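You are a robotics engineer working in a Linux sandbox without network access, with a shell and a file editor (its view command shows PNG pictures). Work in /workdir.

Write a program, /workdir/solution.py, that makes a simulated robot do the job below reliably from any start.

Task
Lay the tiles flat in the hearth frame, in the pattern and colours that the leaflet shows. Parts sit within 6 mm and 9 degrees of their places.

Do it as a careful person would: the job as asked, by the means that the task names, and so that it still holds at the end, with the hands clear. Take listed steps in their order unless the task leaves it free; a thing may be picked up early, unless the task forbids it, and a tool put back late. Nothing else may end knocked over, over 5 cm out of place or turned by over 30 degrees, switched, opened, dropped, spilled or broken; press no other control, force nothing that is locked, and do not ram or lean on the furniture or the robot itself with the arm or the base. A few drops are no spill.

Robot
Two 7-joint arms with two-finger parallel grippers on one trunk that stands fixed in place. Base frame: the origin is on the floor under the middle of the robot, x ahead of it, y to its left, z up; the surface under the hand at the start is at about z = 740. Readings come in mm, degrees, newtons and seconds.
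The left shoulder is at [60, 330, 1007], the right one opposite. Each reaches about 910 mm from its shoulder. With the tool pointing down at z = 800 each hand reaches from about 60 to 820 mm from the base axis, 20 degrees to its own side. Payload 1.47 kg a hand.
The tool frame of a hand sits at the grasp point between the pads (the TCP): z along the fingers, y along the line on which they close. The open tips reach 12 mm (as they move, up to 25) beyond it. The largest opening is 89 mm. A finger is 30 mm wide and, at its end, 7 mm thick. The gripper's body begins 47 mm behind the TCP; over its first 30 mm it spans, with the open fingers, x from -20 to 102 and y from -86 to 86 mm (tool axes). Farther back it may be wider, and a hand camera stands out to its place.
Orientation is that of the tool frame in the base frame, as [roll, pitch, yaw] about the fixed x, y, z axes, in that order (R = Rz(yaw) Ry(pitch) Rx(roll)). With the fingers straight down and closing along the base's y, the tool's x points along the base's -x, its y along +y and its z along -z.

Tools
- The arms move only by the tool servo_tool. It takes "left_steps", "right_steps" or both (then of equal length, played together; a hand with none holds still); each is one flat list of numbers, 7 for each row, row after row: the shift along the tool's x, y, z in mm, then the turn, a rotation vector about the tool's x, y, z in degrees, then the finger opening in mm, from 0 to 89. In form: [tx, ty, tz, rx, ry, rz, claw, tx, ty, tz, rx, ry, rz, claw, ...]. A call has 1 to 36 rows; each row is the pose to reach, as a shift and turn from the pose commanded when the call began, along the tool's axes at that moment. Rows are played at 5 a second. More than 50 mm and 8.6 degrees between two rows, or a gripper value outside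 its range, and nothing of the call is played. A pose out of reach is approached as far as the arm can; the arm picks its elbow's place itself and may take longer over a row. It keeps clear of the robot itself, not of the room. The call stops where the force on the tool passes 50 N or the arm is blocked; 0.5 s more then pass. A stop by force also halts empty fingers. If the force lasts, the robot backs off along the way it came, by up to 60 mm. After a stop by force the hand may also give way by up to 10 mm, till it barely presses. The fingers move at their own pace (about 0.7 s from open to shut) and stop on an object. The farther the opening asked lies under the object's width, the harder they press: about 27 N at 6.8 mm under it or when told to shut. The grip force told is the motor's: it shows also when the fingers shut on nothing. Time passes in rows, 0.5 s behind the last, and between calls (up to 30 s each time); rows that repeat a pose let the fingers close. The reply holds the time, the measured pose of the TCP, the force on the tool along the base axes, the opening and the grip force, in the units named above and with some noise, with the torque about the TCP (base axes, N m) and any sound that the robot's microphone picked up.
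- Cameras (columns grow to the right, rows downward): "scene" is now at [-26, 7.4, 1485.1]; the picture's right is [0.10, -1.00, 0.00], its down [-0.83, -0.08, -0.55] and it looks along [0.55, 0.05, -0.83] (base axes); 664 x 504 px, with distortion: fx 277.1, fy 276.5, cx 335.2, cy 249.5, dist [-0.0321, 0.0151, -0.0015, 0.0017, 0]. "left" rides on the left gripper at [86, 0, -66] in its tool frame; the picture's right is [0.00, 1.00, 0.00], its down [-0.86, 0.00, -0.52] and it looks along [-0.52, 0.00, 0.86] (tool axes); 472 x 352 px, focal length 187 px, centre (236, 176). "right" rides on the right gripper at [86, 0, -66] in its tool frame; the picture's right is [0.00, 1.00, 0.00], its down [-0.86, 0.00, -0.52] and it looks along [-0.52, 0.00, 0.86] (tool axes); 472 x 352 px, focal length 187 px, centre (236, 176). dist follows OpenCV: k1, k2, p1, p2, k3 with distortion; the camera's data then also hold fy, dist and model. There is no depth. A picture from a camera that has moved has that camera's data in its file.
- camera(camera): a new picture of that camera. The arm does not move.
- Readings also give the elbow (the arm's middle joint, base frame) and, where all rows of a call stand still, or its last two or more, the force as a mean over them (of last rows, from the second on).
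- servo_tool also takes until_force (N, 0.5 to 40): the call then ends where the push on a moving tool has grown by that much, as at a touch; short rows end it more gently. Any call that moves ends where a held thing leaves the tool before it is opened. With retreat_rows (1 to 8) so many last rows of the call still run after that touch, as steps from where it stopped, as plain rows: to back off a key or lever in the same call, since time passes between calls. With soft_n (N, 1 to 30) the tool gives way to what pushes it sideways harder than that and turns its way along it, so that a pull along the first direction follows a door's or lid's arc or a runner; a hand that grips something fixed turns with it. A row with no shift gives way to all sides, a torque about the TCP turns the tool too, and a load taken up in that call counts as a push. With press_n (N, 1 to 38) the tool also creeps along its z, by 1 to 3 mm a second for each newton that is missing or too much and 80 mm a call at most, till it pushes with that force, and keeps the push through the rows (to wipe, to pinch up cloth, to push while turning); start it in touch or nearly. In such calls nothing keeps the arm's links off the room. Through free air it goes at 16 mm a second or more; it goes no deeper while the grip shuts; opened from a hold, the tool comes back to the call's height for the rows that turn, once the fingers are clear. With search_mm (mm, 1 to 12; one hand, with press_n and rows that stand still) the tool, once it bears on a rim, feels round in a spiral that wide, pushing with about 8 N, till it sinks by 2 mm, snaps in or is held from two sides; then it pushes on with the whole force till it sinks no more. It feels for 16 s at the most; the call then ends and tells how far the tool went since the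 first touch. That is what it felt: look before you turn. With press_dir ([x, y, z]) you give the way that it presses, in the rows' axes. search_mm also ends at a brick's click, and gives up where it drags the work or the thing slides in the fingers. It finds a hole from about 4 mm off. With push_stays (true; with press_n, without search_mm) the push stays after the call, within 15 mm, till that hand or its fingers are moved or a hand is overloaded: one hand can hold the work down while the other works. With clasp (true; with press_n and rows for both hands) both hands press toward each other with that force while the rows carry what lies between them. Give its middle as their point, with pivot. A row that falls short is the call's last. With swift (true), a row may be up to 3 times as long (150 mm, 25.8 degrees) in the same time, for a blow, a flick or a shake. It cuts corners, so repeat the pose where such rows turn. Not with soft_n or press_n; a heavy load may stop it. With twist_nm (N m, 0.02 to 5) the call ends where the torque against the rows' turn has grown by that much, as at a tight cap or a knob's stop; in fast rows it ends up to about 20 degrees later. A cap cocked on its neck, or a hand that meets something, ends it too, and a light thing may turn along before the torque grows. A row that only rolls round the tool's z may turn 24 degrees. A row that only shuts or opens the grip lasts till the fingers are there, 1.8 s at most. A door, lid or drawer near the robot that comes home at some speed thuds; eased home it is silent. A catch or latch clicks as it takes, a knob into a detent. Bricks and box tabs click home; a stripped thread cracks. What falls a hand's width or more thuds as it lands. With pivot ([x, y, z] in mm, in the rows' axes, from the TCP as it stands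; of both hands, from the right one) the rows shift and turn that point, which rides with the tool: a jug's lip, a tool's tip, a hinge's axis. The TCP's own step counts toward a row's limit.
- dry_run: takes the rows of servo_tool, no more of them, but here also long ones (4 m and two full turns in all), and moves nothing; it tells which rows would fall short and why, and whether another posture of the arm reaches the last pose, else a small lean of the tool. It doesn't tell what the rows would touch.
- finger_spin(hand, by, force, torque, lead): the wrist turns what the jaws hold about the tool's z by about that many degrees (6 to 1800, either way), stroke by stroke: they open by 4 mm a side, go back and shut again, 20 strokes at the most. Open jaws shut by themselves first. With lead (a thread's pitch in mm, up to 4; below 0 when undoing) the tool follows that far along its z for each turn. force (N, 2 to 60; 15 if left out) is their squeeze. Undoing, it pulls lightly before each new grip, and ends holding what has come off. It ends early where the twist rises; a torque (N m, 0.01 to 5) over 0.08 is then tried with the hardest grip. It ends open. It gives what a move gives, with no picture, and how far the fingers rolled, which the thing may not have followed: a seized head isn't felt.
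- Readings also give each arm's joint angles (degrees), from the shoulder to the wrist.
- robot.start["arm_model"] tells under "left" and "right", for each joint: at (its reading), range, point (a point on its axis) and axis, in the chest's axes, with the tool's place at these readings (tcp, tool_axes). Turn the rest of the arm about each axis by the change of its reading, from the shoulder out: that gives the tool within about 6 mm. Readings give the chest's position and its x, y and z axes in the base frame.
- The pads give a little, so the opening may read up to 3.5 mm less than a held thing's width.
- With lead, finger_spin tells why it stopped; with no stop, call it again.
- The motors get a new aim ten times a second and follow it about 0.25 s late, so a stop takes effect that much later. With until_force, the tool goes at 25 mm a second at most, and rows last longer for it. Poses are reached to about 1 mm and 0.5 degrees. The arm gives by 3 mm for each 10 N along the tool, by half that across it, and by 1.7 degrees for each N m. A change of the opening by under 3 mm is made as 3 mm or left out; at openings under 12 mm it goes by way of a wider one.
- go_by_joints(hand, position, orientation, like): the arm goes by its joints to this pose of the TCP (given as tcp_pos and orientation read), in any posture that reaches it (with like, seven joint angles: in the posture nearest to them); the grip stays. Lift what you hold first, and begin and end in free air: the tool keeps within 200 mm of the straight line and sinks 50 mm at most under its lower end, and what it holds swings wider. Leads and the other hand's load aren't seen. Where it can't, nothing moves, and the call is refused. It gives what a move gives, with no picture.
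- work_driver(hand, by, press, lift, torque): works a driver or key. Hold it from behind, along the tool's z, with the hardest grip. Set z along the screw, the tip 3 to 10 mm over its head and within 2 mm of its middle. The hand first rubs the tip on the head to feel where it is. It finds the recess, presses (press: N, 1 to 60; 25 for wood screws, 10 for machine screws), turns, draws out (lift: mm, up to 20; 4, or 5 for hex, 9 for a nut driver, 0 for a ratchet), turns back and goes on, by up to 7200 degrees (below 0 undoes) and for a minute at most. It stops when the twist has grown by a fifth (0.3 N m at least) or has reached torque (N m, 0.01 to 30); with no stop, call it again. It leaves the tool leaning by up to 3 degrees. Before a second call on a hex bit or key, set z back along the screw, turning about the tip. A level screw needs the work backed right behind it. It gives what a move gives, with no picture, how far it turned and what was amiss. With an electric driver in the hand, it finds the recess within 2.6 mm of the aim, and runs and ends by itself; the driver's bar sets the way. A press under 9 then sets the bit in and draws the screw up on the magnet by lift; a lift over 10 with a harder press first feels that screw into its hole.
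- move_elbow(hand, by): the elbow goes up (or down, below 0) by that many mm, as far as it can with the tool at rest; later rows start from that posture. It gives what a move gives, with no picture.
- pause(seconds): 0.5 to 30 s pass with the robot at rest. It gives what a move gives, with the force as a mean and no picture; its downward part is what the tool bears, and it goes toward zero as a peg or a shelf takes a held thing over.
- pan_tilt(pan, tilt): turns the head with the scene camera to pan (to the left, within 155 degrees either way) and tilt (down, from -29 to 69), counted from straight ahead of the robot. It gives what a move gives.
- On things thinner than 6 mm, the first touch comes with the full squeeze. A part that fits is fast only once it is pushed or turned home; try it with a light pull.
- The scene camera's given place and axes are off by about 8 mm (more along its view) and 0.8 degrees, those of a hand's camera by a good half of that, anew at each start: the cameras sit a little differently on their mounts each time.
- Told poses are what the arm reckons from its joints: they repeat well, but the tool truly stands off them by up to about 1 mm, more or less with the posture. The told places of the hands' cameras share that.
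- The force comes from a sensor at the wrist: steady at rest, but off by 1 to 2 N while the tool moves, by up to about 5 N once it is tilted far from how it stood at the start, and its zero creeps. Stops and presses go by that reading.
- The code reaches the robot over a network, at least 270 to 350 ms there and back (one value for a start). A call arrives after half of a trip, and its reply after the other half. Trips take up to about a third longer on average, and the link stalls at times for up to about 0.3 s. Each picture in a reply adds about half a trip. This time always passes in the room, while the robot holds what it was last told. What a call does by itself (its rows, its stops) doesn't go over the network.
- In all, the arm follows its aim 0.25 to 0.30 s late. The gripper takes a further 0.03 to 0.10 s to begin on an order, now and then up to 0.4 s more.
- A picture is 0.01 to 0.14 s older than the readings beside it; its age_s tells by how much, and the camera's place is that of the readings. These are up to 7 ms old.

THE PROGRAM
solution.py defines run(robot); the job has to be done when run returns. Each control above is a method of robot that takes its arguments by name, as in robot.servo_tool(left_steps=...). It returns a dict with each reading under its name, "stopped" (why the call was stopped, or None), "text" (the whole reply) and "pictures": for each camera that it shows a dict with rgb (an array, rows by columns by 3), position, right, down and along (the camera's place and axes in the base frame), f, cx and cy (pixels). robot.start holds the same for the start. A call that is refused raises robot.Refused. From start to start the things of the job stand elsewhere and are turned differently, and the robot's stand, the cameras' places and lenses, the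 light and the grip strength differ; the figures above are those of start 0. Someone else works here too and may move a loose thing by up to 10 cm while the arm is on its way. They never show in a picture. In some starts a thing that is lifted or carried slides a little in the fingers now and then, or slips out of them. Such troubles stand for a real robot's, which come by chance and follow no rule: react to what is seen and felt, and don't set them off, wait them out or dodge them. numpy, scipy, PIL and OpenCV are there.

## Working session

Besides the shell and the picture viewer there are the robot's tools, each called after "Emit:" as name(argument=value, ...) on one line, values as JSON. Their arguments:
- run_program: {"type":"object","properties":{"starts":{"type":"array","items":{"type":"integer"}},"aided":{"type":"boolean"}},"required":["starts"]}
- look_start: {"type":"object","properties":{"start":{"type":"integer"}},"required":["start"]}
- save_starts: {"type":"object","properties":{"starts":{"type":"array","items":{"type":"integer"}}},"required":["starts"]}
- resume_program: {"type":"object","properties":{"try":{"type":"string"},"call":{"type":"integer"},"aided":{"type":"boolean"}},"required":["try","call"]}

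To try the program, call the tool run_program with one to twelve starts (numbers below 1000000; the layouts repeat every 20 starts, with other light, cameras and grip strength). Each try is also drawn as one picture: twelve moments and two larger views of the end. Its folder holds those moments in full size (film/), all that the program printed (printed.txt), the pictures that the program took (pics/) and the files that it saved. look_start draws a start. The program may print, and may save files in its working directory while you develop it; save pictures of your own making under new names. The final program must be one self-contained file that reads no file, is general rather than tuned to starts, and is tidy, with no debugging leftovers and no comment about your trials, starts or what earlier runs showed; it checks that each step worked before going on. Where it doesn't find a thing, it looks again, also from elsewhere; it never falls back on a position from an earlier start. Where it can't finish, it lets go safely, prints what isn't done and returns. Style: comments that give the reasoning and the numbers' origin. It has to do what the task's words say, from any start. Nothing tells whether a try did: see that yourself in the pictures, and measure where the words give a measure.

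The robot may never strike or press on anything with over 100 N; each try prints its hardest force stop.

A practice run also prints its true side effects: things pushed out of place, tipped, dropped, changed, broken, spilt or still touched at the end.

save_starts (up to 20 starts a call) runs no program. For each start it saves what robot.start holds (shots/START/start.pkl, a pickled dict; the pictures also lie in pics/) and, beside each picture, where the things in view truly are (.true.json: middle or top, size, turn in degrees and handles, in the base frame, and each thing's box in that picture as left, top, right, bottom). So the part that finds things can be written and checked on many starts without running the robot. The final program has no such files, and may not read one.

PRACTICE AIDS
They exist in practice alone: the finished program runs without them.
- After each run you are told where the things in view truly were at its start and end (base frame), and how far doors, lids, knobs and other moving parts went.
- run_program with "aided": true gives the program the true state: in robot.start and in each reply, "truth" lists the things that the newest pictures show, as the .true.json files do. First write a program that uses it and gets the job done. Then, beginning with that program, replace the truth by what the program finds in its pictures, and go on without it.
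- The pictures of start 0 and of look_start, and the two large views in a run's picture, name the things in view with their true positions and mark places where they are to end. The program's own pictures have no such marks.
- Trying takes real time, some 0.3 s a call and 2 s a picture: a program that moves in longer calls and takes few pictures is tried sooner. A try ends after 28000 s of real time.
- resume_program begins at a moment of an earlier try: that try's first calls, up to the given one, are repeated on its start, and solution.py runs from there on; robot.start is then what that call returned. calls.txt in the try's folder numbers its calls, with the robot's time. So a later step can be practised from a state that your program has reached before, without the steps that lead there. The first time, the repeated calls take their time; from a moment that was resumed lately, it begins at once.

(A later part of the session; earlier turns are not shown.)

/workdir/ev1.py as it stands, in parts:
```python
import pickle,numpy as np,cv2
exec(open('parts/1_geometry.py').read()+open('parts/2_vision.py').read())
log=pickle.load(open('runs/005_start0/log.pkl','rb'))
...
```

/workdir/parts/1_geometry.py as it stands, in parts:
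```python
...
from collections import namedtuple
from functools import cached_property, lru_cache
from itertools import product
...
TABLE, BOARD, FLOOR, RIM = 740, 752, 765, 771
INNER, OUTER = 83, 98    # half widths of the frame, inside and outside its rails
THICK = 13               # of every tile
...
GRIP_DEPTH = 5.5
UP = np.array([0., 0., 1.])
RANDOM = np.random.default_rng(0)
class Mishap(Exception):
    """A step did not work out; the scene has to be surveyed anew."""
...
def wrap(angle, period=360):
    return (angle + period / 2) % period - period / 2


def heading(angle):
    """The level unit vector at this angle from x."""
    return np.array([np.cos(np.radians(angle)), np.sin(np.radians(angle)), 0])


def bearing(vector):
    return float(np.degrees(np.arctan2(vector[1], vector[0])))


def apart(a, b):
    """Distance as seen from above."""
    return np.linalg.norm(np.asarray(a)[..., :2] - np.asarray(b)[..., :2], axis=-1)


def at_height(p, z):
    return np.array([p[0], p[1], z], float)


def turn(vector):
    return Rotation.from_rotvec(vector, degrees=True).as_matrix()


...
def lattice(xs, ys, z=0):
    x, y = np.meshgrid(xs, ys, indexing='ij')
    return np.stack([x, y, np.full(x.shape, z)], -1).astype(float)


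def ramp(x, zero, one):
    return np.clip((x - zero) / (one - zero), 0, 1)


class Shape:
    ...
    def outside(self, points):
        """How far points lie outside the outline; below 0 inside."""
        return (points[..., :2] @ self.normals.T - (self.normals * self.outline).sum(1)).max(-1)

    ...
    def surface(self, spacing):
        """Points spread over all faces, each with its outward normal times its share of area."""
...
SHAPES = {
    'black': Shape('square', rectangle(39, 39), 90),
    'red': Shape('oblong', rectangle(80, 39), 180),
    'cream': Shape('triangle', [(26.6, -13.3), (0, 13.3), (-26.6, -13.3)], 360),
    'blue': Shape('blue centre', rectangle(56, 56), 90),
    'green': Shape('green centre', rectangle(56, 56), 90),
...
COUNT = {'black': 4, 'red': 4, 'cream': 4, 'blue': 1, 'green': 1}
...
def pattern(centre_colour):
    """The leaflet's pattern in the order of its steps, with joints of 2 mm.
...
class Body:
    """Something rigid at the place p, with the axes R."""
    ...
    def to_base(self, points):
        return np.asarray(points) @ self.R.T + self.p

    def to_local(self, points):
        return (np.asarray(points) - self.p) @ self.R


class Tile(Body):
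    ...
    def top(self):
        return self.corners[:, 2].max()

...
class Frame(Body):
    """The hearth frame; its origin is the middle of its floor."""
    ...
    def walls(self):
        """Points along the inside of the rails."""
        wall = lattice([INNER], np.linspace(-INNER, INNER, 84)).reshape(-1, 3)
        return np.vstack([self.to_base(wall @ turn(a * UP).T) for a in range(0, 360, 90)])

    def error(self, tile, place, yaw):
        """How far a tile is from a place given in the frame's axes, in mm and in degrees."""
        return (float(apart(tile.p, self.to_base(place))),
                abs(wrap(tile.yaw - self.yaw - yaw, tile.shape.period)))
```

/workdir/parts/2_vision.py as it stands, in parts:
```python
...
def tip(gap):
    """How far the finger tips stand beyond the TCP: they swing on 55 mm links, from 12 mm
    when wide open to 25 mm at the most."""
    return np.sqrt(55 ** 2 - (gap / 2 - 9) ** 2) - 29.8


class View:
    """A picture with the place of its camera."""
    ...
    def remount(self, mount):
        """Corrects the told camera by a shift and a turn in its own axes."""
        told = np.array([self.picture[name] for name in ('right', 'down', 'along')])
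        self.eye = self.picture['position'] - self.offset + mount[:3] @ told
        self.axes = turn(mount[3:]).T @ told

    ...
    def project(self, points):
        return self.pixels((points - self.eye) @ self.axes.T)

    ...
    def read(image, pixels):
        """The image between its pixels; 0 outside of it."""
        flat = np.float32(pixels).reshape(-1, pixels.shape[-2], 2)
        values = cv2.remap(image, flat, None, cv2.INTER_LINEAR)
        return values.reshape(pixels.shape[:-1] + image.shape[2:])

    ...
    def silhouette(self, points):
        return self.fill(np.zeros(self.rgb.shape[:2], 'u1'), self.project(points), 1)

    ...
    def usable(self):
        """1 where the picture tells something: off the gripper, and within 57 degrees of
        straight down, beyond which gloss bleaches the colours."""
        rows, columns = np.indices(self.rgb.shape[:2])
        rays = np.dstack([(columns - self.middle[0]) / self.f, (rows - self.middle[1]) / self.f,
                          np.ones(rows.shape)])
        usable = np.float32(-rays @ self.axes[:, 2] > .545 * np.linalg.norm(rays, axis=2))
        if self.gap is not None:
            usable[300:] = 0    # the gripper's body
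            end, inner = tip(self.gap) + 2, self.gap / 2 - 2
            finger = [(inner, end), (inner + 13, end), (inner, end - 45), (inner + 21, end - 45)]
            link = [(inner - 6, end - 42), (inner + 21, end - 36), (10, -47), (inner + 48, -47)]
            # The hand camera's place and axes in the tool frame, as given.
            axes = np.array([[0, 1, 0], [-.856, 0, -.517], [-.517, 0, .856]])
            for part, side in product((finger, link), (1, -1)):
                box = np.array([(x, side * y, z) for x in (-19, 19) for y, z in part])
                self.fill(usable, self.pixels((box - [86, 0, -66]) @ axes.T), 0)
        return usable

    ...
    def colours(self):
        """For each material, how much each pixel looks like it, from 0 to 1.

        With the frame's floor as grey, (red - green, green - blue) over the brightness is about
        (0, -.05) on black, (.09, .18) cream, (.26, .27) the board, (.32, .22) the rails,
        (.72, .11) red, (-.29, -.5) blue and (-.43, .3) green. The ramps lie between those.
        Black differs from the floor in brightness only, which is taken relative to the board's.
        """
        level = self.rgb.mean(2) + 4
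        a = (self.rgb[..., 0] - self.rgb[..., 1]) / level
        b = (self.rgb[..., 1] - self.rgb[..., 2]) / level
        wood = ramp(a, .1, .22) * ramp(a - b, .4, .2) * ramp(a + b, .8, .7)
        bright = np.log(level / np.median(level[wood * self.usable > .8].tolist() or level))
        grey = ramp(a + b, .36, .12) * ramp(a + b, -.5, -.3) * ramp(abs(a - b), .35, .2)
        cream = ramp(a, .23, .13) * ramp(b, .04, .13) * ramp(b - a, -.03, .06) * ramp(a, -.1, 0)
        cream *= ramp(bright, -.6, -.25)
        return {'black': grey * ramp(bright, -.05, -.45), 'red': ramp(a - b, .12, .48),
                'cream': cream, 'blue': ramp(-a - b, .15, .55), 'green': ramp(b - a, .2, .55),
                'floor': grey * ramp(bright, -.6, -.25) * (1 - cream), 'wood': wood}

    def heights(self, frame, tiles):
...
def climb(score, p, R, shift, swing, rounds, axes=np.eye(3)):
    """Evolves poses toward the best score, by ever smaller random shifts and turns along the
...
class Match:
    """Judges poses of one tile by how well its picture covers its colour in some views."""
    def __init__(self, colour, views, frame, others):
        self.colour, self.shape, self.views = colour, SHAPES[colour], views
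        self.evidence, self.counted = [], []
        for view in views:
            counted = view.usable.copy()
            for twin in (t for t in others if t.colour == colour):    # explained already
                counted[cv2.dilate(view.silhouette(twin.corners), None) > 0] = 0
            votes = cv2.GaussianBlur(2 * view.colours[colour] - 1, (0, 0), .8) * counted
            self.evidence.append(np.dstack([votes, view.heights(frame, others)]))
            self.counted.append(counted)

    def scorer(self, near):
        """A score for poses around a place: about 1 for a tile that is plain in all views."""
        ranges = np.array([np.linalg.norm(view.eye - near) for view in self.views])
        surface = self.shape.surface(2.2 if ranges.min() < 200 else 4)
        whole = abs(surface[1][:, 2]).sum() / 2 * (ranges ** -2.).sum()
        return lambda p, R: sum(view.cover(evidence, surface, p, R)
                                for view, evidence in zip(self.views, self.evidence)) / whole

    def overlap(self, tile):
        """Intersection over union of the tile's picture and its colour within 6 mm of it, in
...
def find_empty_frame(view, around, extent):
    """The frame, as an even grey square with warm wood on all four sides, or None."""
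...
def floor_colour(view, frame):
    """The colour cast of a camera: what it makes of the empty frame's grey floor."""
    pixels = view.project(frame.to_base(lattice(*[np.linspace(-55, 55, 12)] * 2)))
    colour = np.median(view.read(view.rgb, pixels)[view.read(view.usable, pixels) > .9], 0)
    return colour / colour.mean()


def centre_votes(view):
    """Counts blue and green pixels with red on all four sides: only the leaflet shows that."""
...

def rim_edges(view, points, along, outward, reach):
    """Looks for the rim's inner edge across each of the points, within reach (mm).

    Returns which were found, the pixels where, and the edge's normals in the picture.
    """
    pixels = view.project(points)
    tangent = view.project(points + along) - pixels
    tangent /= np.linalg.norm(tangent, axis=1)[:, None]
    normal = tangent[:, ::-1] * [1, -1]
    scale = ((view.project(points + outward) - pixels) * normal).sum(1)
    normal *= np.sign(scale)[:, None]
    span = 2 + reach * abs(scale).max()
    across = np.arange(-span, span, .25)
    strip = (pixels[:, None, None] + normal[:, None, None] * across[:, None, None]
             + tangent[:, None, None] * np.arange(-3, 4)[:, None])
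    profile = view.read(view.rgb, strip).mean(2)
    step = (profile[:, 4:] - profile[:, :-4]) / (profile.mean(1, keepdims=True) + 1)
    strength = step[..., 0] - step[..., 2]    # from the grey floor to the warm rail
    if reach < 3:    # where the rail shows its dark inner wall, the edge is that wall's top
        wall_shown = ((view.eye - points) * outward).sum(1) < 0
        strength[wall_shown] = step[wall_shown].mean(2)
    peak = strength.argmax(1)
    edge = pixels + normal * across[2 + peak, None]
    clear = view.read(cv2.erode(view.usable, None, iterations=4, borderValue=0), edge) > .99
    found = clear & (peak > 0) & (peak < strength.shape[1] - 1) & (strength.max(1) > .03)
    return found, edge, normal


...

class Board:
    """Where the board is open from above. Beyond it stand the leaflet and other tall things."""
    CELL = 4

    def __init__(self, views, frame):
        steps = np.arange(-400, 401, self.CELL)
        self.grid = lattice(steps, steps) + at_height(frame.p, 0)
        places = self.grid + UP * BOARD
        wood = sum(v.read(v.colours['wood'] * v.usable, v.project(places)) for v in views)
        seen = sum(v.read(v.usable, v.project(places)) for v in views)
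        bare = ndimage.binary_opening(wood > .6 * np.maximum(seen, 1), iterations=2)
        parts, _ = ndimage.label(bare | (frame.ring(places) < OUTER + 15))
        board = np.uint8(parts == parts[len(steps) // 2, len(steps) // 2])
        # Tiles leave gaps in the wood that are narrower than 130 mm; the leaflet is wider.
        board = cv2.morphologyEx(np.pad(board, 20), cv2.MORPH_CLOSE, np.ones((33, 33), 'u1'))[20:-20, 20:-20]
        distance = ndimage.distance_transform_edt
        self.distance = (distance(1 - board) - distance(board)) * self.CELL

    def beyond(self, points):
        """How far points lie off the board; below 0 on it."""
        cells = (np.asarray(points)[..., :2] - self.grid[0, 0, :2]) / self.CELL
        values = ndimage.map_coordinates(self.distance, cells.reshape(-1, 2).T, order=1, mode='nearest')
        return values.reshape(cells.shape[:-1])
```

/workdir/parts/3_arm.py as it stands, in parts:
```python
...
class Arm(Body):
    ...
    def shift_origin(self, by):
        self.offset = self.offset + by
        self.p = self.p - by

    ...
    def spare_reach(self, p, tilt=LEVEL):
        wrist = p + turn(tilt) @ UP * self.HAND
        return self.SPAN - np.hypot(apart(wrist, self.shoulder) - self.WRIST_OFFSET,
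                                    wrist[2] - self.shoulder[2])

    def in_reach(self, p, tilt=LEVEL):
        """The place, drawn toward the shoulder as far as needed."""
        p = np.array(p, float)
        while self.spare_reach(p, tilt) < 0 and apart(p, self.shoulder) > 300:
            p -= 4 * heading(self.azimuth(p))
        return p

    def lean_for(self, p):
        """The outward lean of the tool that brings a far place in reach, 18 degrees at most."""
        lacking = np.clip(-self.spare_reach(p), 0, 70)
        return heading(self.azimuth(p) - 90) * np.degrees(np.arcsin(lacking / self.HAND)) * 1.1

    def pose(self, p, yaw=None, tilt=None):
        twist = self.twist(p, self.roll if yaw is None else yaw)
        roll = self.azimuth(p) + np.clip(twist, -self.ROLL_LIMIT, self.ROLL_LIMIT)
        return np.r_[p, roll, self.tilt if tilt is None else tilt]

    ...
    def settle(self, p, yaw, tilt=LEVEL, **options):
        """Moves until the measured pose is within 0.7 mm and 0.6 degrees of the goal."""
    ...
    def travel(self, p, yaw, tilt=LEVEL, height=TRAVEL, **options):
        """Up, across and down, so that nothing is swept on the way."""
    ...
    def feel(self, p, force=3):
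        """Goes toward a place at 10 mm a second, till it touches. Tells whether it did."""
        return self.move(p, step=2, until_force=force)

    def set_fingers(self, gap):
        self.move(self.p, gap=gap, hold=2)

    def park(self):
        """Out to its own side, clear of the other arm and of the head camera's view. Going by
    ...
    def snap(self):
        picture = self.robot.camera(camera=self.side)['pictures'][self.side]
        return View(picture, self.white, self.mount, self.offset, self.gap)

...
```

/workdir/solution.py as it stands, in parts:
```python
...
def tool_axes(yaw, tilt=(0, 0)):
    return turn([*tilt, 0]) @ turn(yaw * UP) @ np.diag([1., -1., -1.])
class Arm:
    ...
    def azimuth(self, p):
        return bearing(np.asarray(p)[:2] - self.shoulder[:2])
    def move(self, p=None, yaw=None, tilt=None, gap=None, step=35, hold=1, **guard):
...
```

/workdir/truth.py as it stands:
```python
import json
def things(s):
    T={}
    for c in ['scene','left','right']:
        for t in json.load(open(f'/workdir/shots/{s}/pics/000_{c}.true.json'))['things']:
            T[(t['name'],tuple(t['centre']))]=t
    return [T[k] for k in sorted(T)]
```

View /workdir/v/a.png

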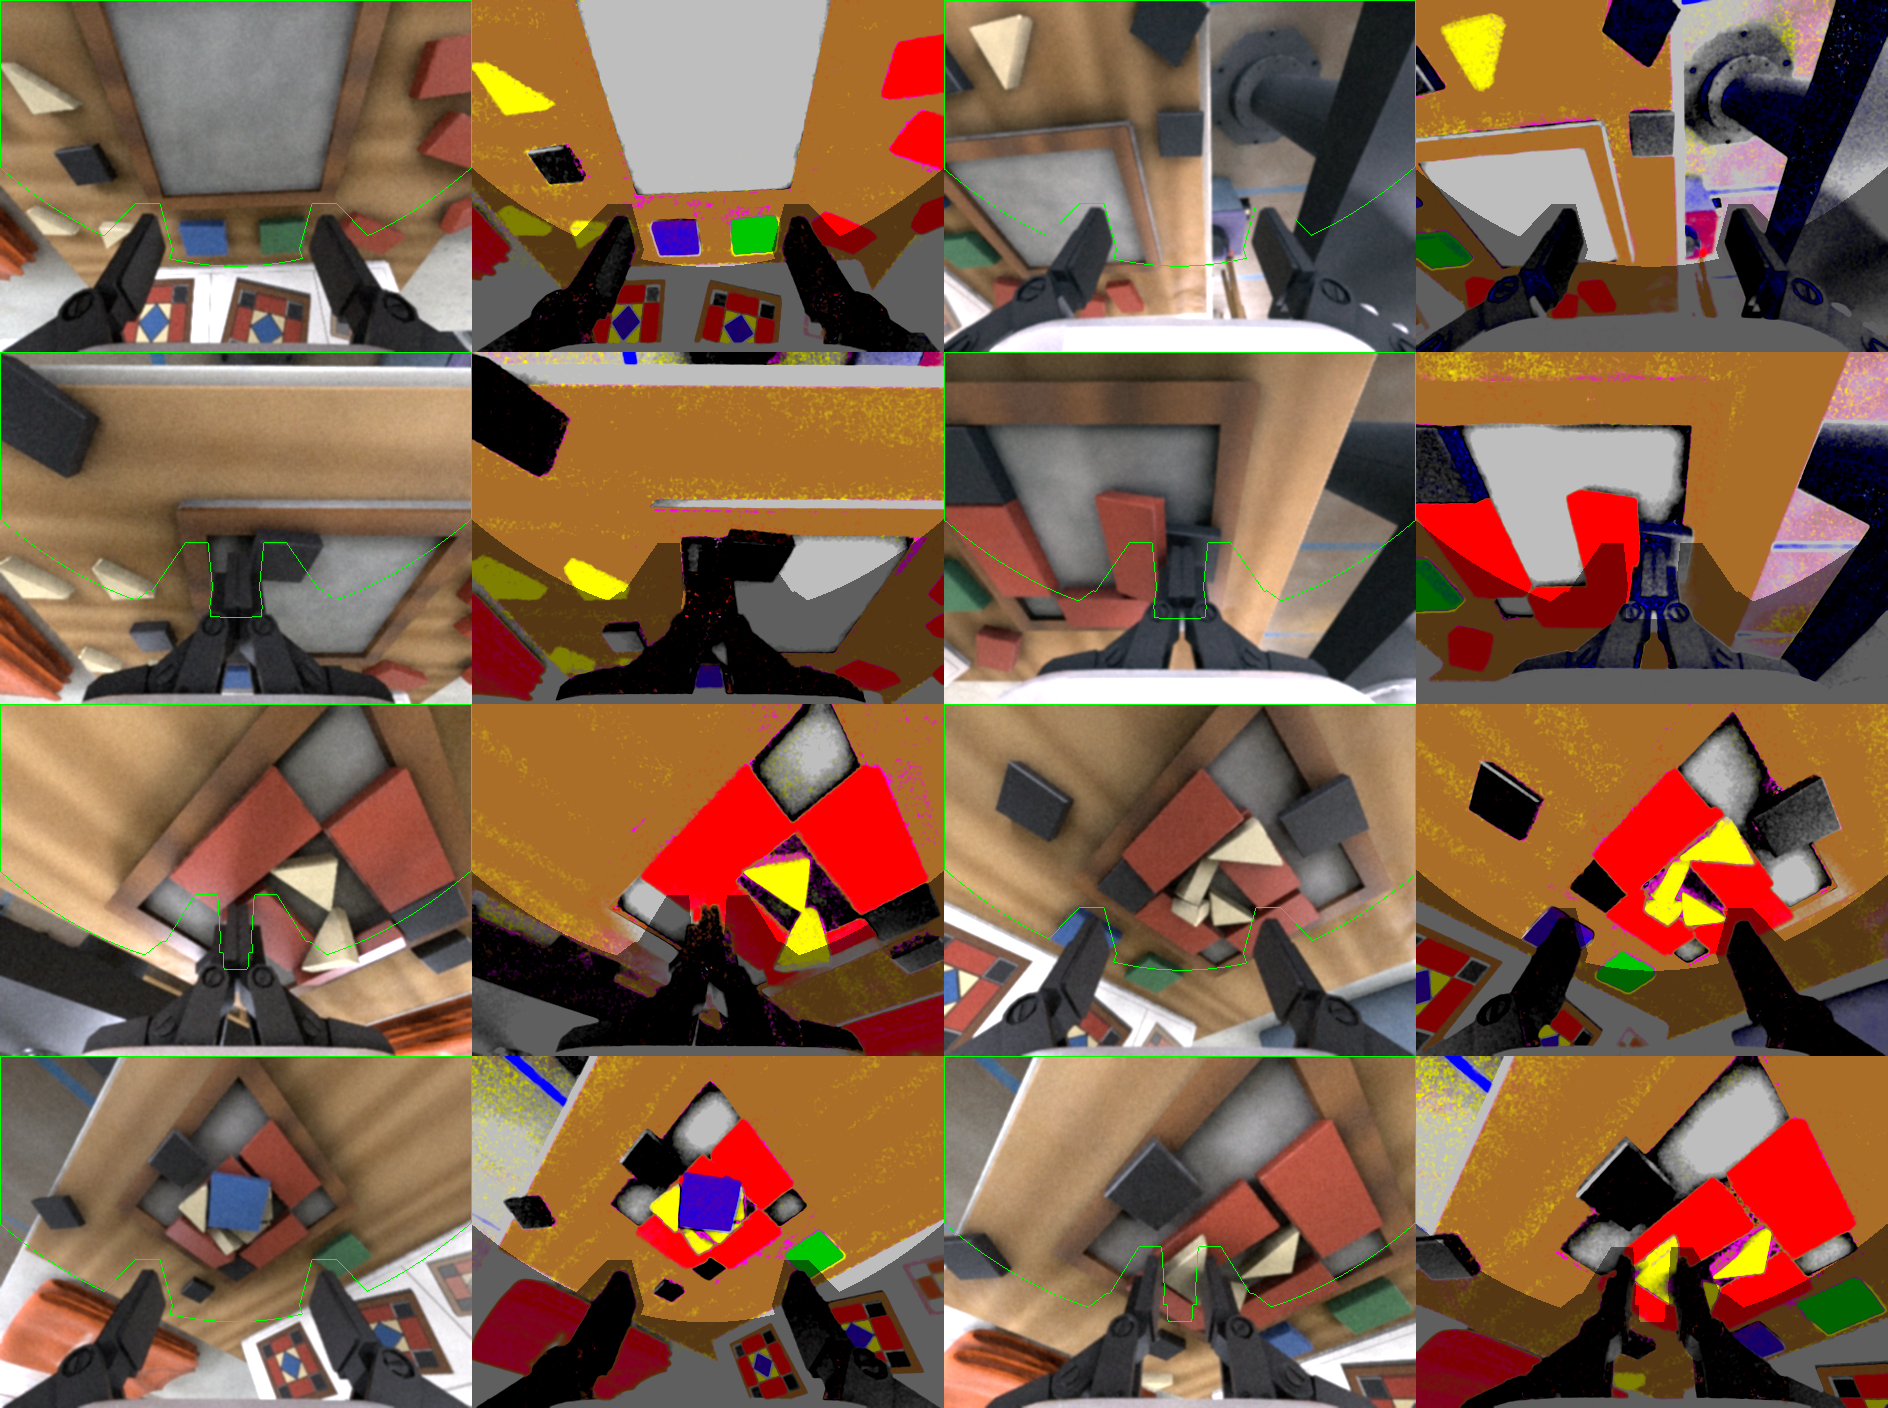

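```bash
cd /workdir && python3 - <<'E'
s=open('parts/2_vision.py').read()
s=s.replace("within 57 degrees","within 62 degrees").replace("> .545 *","> .47 *")
s=s.replace("""        return {'black': grey * ramp(bright, -.05, -.45), 'red': ramp(a - b, .12, .48),
                'cream': cream, 'blue': ramp(-a - b, .15, .55), 'green': ramp(b - a, .2, .55),
                'floor': grey * ramp(bright, -.6, -.25) * (1 - cream), 'wood': wood}
""","""        return {'black': grey * ramp(bright, -.05, -.45), 'dusky': grey * ramp(bright, .35, -.05),
                'red': ramp(a - b, .12, .48) * (a > .1), 'blue': ramp(-a - b, .15, .55),
                'green': ramp(b - a, .2, .55), 'cream': cream, 'grey': grey, 'wood': wood}

    def likeness(self, colour, frame):
        \"\"\"Off the frame there is no floor to mistake, so a black tile may shine brighter.\"\"\"
        if colour != 'black':
            return self.colours[colour]
        on_frame = self.silhouette(frame.to_base(lattice(*[[-OUTER, OUTER]] * 2).reshape(-1, 3) * [1, 1, 0]
                                                 + [[[0, 0, RIM - FLOOR]], [[0, 0, BOARD - FLOOR]]]).reshape(-1, 3))
        return np.where(on_frame, self.colours['black'], self.colours['dusky'])
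""")
s=s.replace("""        on_frame = self.silhouette(frame.to_base(lattice(*[[-OUTER, OUTER]] * 2).reshape(-1, 3) * [1, 1, 0]
                                                 + [[[0, 0, RIM - FLOOR]], [[0, 0, BOARD - FLOOR]]]).reshape(-1, 3))
""","""        rim = np.vstack(frame.rails())
        on_frame = self.silhouette(np.vstack([rim, rim - UP * (RIM - BOARD)]))
""")
s=s.replace("2 * view.colours[colour] - 1","2 * view.likeness(colour, frame) - 1")
a=s.index("def rim_edges");b=s.index("class Board")
s=s[:a]+'''def rim_edges(view, clear, points, along, outward, reach):
    """Looks for the rim's inner edge across each of the points, within reach (mm).

    Returns which were found, the pixels where, and the edge's normals in the picture.
    """
    pixels = view.project(points)
    tangent = view.project(points + along) - pixels
    tangent /= np.linalg.norm(tangent, axis=1)[:, None] + 1e-9
    normal = tangent[:, ::-1] * [1, -1]
    scale = ((view.project(points + outward) - pixels) * normal).sum(1)
    normal *= np.sign(scale)[:, None]
    span = 2 + reach * view.f / (view.eye[2] - RIM)
    across = np.arange(-span, span, .25)
    strip = (pixels[:, None, None] + normal[:, None, None] * across[:, None, None]
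             + tangent[:, None, None] * np.arange(-3, 4)[:, None])
    profile = view.read(view.rgb, strip).mean(2)
    step = (profile[:, 4:] - profile[:, :-4]) / (profile.mean(1, keepdims=True) + 1)
    strength = step[..., 0] - step[..., 2]    # from the grey floor to the warm rail
    if reach < 3:    # where the rail shows its dark inner wall, the edge is that wall's top
        wall_shown = ((view.eye - points) * outward).sum(1) < 0
        strength[wall_shown] = step[wall_shown].mean(2)
    peak = strength.argmax(1)
    edge = pixels + normal * across[2 + peak, None]
    found = (peak > 0) & (peak < strength.shape[1] - 1) & (strength.max(1) > .03)
    return found & (view.read(clear, edge) > .99), edge, normal


def fit_rim(views, frame, tiles=(), calibrate=False):
    """Fits the frame to the rim's inner edge where no tile is near it; to calibrate, the mount
    of the camera too. Returns the frame, the mount and each view's misses in pixels."""
    along = np.repeat([heading(a + 90) for a in range(0, 360, 90)], 16, 0)
    outward = np.cross(along, UP)
    rim = outward * INNER + along * np.tile(np.linspace(-72, 72, 16), 4)[:, None] + UP * (RIM - FLOOR)
    clear = []
    for view in views:
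        taken = sum((view.silhouette(tile.corners) for tile in tiles), np.uint8(1 - view.usable))
        clear.append(np.float32(cv2.dilate(taken, None, iterations=7, borderValue=1) == 0))

    def arrange(x):
        for view in views if calibrate else []:
            view.remount(x[3:])
        return Frame(x, x[2])

    def misses(x):
        points = arrange(x).to_base(rim)
        return [((view.project(points) - edge) * normal).sum(1)[found]
                for view, (found, edge, normal) in zip(views, edges)]

    # Weak priors: the mount is told to about 5 mm and 0.5 degrees, and a known frame stays
    # as it is in any direction that the views say nothing about.
    x = start = np.r_[frame.p[:2], frame.yaw, np.zeros(6 * calibrate)]
    leeway = [100, 100, 100, 20, 20, 20, 2, 2, 2] if calibrate else [2, 2, 1]
    for reach in (14, 7, 3.5, 2, 1.5) if calibrate else (4, 2, 1.5):
        frame = arrange(x)
        edges = [rim_edges(view, mask, frame.to_base(rim), along @ frame.R.T, outward @ frame.R.T, reach)
                 for view, mask in zip(views, clear)]
        x = least_squares(lambda x: np.concatenate([*misses(x), (x - start) / leeway]), x,
                          loss='soft_l1', f_scale=.4).x
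    return arrange(x), x[3:], misses(x)


def fit_hearth(views, frame, laid, spread, hiding=()):
    """Fits the frame and the tiles on its floor to the views as one rigid thing, within spread
    (mm) of where it was. Returns the frame and how well it fits there, from -1 to 1."""
    steps = np.arange(-OUTER + 1.5, OUTER, 3)
    points = lattice(steps, steps).reshape(-1, 3)
    for tile in laid:    # near a tile the floor and the rail are hidden, shaded or tinted
        points = points[tile.shape.outside(tile.to_local(frame.to_base(points))) > 20]
    ring = abs(points).max(1)
    floor, rails = points[(ring < INNER) & (ring > 50)], points[ring > INNER] + UP * (RIM - FLOOR)
    parts = [('grey', floor, np.tile(9 * UP, (len(floor), 1))),
             ('wood', rails, np.tile(9 * UP, (len(rails), 1)))]
    for tile in laid:
        skin, areas = tile.shape.surface(3)
        parts.append((tile.colour, frame.to_local(tile.to_base(skin)), areas @ tile.R.T @ frame.R))

    samples = []    # per view and colour: the votes, and the points that are in plain view
    for view in views:
        heights, counted = view.heights(frame, laid), view.usable.copy()
        for tile in hiding:
            counted[cv2.dilate(view.silhouette(tile.corners), None, iterations=3) > 0] = 0
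        for colour, points, areas in (part for part in parts if len(part[1])):
            places = frame.to_base(points)
            rays = view.eye - places
            angles = (rays * (areas @ frame.R.T)).sum(1) / np.linalg.norm(rays, axis=1) ** 3
            shown = (angles > 0) & (places[:, 2] > view.read(heights, view.project(places)) - 1.5)
            if shown.any():
                votes = cv2.GaussianBlur(2 * view.likeness(colour, frame) - 1, (0, 0), 1.2)
                samples.append((view, np.dstack([votes * counted, counted]), points[shown], angles[shown]))

    def score(p, R):
        votes, seen = sum(np.einsum('kmi,m->ik', view.read(image, view.project(
            points @ R.swapaxes(1, 2) + p[:, None])), angles) for view, image, points, angles in samples)
        return votes / (seen + .02)

    # Among poses that fit alike, the one nearest to the old wins.
    def biased(p, R):
        return score(p, R) - .02 * (apart(p, frame.p) / spread) ** 2

    count = 60 if spread < 20 else 1000
    seeds = RANDOM.uniform(-1, 1, (2, count, 3)) * np.linspace(0, 1, count)[:, None] ** .3
    p, R, _ = climb(biased, frame.p + seeds[0] * [spread, spread, 0],
                    turn(seeds[1] * UP * spread / 4) @ frame.R,
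                    [min(spread / 3, 8)] * 2 + [0], [0, 0, min(spread / 5, 5)], 11 if spread < 20 else 15)
    return Frame(p, bearing(R[:, 0])), score(p[None], R[None])[0]


'''+s[b:]
open('parts/2_vision.py','w').write(s)
E
cat > parts/4_job.py <<'E'
# --------------------------------------------------------------------------------------- job

# A way to take a tile. It is true if it holds a level tile squarely by its top, fit for laying.
Grasp = namedtuple('Grasp', 'cost arm p yaw tilt width opening depth true')


class Job:
    def __init__(self, robot):
        self.robot = robot
        self.arms = [Arm(robot, 'left'), Arm(robot, 'right')]
        self.arm = self.frame = self.board = None    # arm: the one at work; the other is parked
        self.tiles, self.slots = [], []
        self.stale = True     # the scene has to be surveyed
        self.setbacks = 0     # mishaps since a tile was last laid
        self.nudges = {}      # how often the tile of each slot was corrected

    def use(self, arm):
        if arm is not self.arm:
            if self.arm:
                self.arm.park()
            self.arm = arm
        return arm

    # ------------------------------------------------------------------------ getting ready

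    def get_ready(self):
        for arm in self.arms:
            arm.park()
        for pan, tilt in ((None, None), (0, 55), (25, 55), (-25, 55)):
            if pan is not None:
                self.robot.pan_tilt(pan=pan, tilt=tilt)
            picture = self.robot.camera(camera='scene')['pictures']['scene']
            self.frame = find_empty_frame(View(picture), (500, 0), 340)
            if self.frame:
                break
        else:
            raise Mishap('the frame is nowhere to be seen')
        votes = centre_votes(View(picture, floor_colour(View(picture), self.frame)))

        # The nearer arm comes last, as it will do most of the work.
        far, near = sorted(self.arms, key=lambda arm: -apart(arm.shoulder, self.frame.p))
        for arm in (far, near):
            self.calibrate(self.use(arm), first=arm is far)

        for sideways in (0, -90, 90):    # only if the head camera left doubt
            if votes.max() >= 8 + 3 * votes.min():
                break
            eye = at_height(self.frame.p + [60, sideways, 0], 1020)
            votes = centre_votes(near.look(eye, 180))
        if votes.max() < 8 + 3 * votes.min():
            raise Mishap("the centre's colour can't be read off the leaflet")
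        self.slots = pattern(('blue', 'green')[votes.argmax()])
        print(f'The leaflet shows a {SHAPES[self.slots[-1].colour].name}.')

    def calibrate(self, arm, first):
        """Zeroes a hand's height on the frame's floor and fits its camera's mount. The second
        hand's places are then shifted to agree with the first's."""
        for attempt in range(4):
            yaw = arm.azimuth(self.frame.p) - 90 * arm.sign
            eye = at_height(self.frame.p + 15 * attempt * heading(yaw + 90) + 20 * heading(yaw), 1020)
            view = arm.look(eye, yaw, lean=22)
            frame = find_empty_frame(view, self.frame.p, 120)
            if not frame:
                continue
            arm.white = arm.white * floor_colour(view, frame)

            spot = arm.in_reach(at_height(frame.p, FLOOR + tip(0)))
            arm.travel(spot + 22 * UP, yaw, gap=0, hold=3)
            if not arm.feel(spot - 15 * UP, force=2):
                continue
            arm.shift_origin((arm.p - spot) * UP)
            arm.move(spot + 45 * UP)

            # A wrong mount moves the rim's picture with the wrist's turn; a wrong frame doesn't.
            views = []
            for twist, back, aside, z in ((-90, 30, 0, 980), (-140, 35, 45, 915), (-85, 45, -50, 905),
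                                          (-30, 20, 40, 940), (30, 45, -45, 905), (85, 30, 50, 930),
                                          (140, 35, -35, 915)):
                yaw = arm.azimuth(frame.p) + twist * arm.sign
                eye = frame.p + back * heading(yaw) + aside * heading(yaw + 90)
                views.append(arm.look(at_height(eye, z), yaw, lean=15 * (z > 920)))
            frame, mount, misses = fit_rim(views, frame, calibrate=True)
            if all((abs(miss) < 1).sum() >= max(8, .6 * len(miss)) for miss in misses):
                arm.mount = mount
                if first or apart(frame.p, self.frame.p) > 5:
                    self.frame = frame
                arm.shift_origin(frame.p - self.frame.p)
                return
        raise Mishap(f"the {arm.side} hand's camera can't be calibrated on the frame")

    # ------------------------------------------------------------------- knowing what is where

    def level(self, points, margin=8):
        """The height of the frame, board or table under points; the board is taken as wider
        by margin, as its edge is known only roughly."""
        ring = self.frame.ring(points)
        return np.select([ring < INNER, ring < OUTER, self.board.beyond(points) < margin],
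                         [FLOOR, RIM, BOARD], TABLE)

    def others(self, tile):
        return [other for other in self.tiles if other is not tile]

    def ground(self, near, tiles):
        """Points on all that is around a place."""
        steps = np.arange(-80, 81, 2)
        points = lattice(steps, steps).reshape(-1, 3) + at_height(near, 0)
        points[:, 2] = self.level(points)
        return np.vstack([points] + [tile.skin() for tile in tiles if apart(tile.p, near) < 130])

    def clearance(self, tile, shifts, tiles):
        """The play that a level tile has to all that stands beside it, for each shift."""
        points = np.vstack([self.frame.walls(), self.ground(tile.p, tiles)])
        points = points[points[:, 2] > tile.p[2] - THICK / 2 + 3]
        points = points[tile.shape.outside(tile.to_local(points)) < 12 + abs(shifts).max() * 1.5]
        return np.array([tile.shape.outside(tile.to_local(points - shift)).min(initial=12)
                         for shift in shifts])

    def on_floor(self, tile):
        return tile.flat and tile.p[2] > FLOOR

    def on_frame(self, tile):
        return self.frame.ring(tile.skin()).min() < OUTER - 3

    def seats(self):
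        """The tiles that lie in a slot of theirs, if perhaps not yet well enough."""
        return {slot: tile for slot in self.slots for tile in self.tiles
                if tile.colour == slot.colour and self.on_floor(tile)
                and np.all(np.less(self.frame.error(tile, slot.aim, slot.yaw), (9, 15)))}

    def track_frame(self, views, spread, without=None):
        """Follows the frame, which is light enough to be shifted, and the tiles in it."""
        laid = [tile for tile in self.others(without) if self.on_floor(tile)]
        hiding = [tile for tile in self.tiles if tile not in laid]
        frame, fit = fit_hearth(views, self.frame, laid, spread, hiding)
        if fit < .45:
            raise Mishap('the frame is not where it was')
        if spread > 20 and apart(frame.p, self.frame.p) < 3 and abs(frame.yaw - self.frame.yaw) < 2:
            return    # seen from afar, it is not known better than before
        for tile in laid + [tile for tile in hiding if self.on_frame(tile)]:
            tile.p, tile.R = frame.to_base(self.frame.to_local(tile.p)), frame.R @ self.frame.R.T @ tile.R
        self.frame = fit_rim(views, frame, self.tiles)[0]

    def locate(self, match, near, spread, others):
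        """The tile that best explains its colour near a place: flat if that does about as well
        as any other pose. Returns it and its overlap in each view."""
        score = match.scorer(near)

        def unsunk(p, R):
            corners = match.shape.corners @ R.swapaxes(1, 2) + p[:, None]
            sunk = (self.level(corners, -8) - corners[..., 2]).max(1)
            return score(p, R) - .02 * np.clip(sunk - 2.5, 0, 8)

        count = 400
        level = FLOOR if self.frame.ring(near) < INNER else BOARD
        p = at_height(near, level + THICK / 2) + RANDOM.uniform(-spread, spread, (count, 3)) * [1, 1, 0]
        R = turn(RANDOM.uniform(0, 360, (count, 1)) * UP)
        *pose, flat_score = climb(score, p, R, [3, 3, 0], [0, 0, 8], 13)
        flat = Tile(match.colour, *pose, flat=True)

        # Other poses: that one raised and tilted, and any at all that leans or stands on edge.
        tilts = RANDOM.normal(0, 12, (count, 3)) * [1, 1, .3]
        leaning = turn(RANDOM.normal(0, 25, (count, 3)) * [1, 1, 0]) @ R
        standing = R @ turn([90, 0, 0]) @ turn(RANDOM.integers(0, 8, (count, 1)) * 45 * UP)
        raised = RANDOM.uniform([-6, -6, -6], [6, 6, 22], (count, 3))
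        *pose, free_score = climb(unsunk, np.vstack([flat.p, flat.p + raised, p + raised, p + raised]),
                                  np.vstack([[flat.R], turn(tilts) @ flat.R, leaning, standing]),
                                  [3, 3, 3], [8, 8, 8], 16)
        free = Tile(match.colour, *pose)

        room = self.clearance(flat, np.zeros((1, 3)), others)[0]
        alike = np.linalg.norm(free.tilt) < 6 and abs(free.p[2] - flat.p[2]) < 4
        possible = room > -2.5 and self.board.beyond(flat.p) < 0
        tile = flat if possible and (alike or flat_score > free_score - .04) else free
        return tile, match.overlap(tile)

    def survey(self):
        """Looks the whole board over from above and finds every tile."""
        arm = self.use(min(self.arms, key=lambda arm: apart(arm.shoulder, self.frame.p)))
        views = []
        for sideways, ahead in ((230, 20), (110, -50), (0, 50), (-100, -50), (-190, 0)):
            # With the camera's side toward the other arm, the picture spans the board's depth.
            eye = at_height(self.frame.p + [ahead, sideways * arm.sign - 40 * arm.sign, 0], 1010)
            eye += RANDOM.uniform(-25, 25, 3) * min(self.setbacks, 1)
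            views.append(arm.look(eye, -90 * arm.sign, lean=18))
        self.track_frame(views, 120)
        self.board = Board(views, self.frame)

        known, self.tiles = self.tiles, []
        for tile in known:    # what lies as it did keeps the pose measured from close by
            rest = [other for other in known if other is not tile]
            if tile.flat and np.median(Match(tile.colour, views, self.frame, rest).overlap(tile)) > .7:
                tile.checked = tile.checked and not self.on_frame(tile)
                self.tiles.append(tile)
        allowed = ramp(self.board.beyond(self.board.grid), 70, 10)
        for colour, count in COUNT.items():
            unsearched = allowed.copy()
            for _ in range(count + 4):
                if sum(tile.colour == colour for tile in self.tiles) == count:
                    break
                match = Match(colour, views, self.frame, self.tiles)
                heat = match.heat(self.board.grid) * unsearched
                if heat.max() < .15:
                    break
                near = self.board.grid[np.unravel_index(heat.argmax(), heat.shape)]
                spread = max(8, match.shape.radius / 2)
                tile, overlaps = self.locate(match, at_height(near, FLOOR), spread, self.tiles)
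                if np.median(overlaps) > .55:
                    self.tiles.append(tile)
                unsearched *= apart(self.board.grid, near) > 16
        self.stale = False

    def inspect(self, tile, yaw):
        """Measures a tile from close by, with the hand ending over it, and updates it."""
        arm, z = self.arm, max(890, tile.top + 115)
        ahead, aside = heading(yaw), heading(yaw + 90)

        def look(back, sideways):
            return arm.look(at_height(tile.p + back * ahead + sideways * aside, z), yaw)

        def fit():
            if self.on_frame(tile):
                self.track_frame(views, 8, without=tile)
            others = self.others(tile)
            return self.locate(Match(tile.colour, views, self.frame, others), tile.p, 14, others)

        views = [look(22, 0), look(86, 0)]
        found, overlaps = fit()
        if not found.flat or min(overlaps) < .7 or apart(views[0].eye, views[1].eye) < 35:
            views += [look(35, 55), look(35, -55)]
            found, overlaps = fit()
        if np.median(overlaps) < .55:
            self.tiles.remove(tile)
            raise Mishap(f'the {tile.shape.name} is not where it was')
        tile.p, tile.R, tile.flat, tile.checked = found.p, found.R, found.flat, True

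    # ------------------------------------------------------------------------------ planning

    def grasps(self, tile, arms):
        """All ways to take a tile with the finger tips clear of what is around it."""
        skin, ground = tile.skin(), self.ground(tile.p, self.others(tile))
        shape, lean = tile.shape, np.linalg.norm(tile.tilt)
        closings = [tile.R[:, 1]] + [tile.R[:, 0]] * (shape.period < 360) + [tile.R[:, 2]] * int(tile.on_edge)
        tilts = [LEVEL] + [tile.tilt] * int(8 < lean < 40)
        found = []
        for arm, closing, sense, own_tilt in product(arms, closings, (1, -1), tilts):
            tilt = own_tilt if own_tilt.any() else arm.lean_for(at_height(tile.p, tile.top + 35))
            closing = turn(-tilt) @ closing * sense
            if abs(closing[2]) > .65:
                continue
            yaw = bearing(closing) + 90
            tool = Body(tile.p, tool_axes(yaw, tilt))
            own, around = tool.to_local(skin), tool.to_local(ground)
            squarely = tile.flat and not tilt.any() and abs(np.ptp(own[:, 1]) - shape.width) < 1
            for shift, play in product((0, -8, 8) + (-16, 16) * (shape.period < 360), (12, 6)):
                held = own[abs(own[:, 0] - shift) < 14]    # a finger is 30 mm wide
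                if not len(held):
                    continue
                low, high = held[:, 1].min(), held[:, 1].max()
                middle, width = (low + high) / 2, high - low
                opening = min(width + play, 89)
                # The tool's z points down: first is where the pads begin to bear on both sides.
                first = max(held[abs(held[:, 1] - side) < 2, 2].min() for side in (low, high))
                across = abs(around[:, 1] - middle)
                under = (abs(around[:, 0] - shift) < 17) & (across > width / 2 - 1) & (across < opening / 2 + 10)
                depth = around[under, 2].min(initial=99) - 1.2 - first
                true = bool(squarely and shift == 0 and depth >= GRIP_DEPTH)
                depth = GRIP_DEPTH if true else min(depth, 10)
                if depth < 2.5 or width > 85:
                    continue
                p = tool.to_base([shift, middle, first + depth - tip(width)])
                if arm.spare_reach(p, tilt) < -2:
                    continue
                cost = 0 if true else 100 + 20 * max(0, 7 - depth) + 2 * abs(shift) + np.linalg.norm(tilt)
                cost += 3 * np.degrees(np.arcsin(abs(closing[2]))) + 6 * max(0, 12 - (opening - width))
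                cost += self.awkwardness(arm, p, yaw, tilt, opening)
                found.append(Grasp(cost, arm, p, yaw, tilt, width, opening, depth, true))
        return found

    def awkwardness(self, arm, p, yaw, tilt=LEVEL, opening=50):
        """A cost for a wrist near its end and for a hand that stands out over the board's edge.
        The leaflet rises from there at 53 degrees; the other things stand farther back."""
        knuckle = opening / 2 + 42
        body = Body(p, tool_axes(yaw, tilt)).to_base(
            [(102, 25, -47), (102, -25, -47), (0, knuckle, -47), (0, -knuckle, -47)])
        beyond = self.board.beyond(body)
        twist = abs(arm.twist(p, yaw))
        return (20 * max(0, (beyond - .7 * (body[:, 2] - BOARD)).max()) + .3 * max(0, beyond.max())
                + max(0, twist - 140) + 15 * max(0, twist - arm.ROLL_LIMIT + 3))

    def plans(self, tile, slots, arms):
        """Ways to move a tile, best first, as (cost, grasp, slot, yaw of the hand there). With
        no slot, the tile is to be set aside on the board and taken anew from there."""
        plans = []
        for grasp in self.grasps(tile, arms):
            arm = grasp.arm
            cost = grasp.cost + 40 * (arm is not self.arm)
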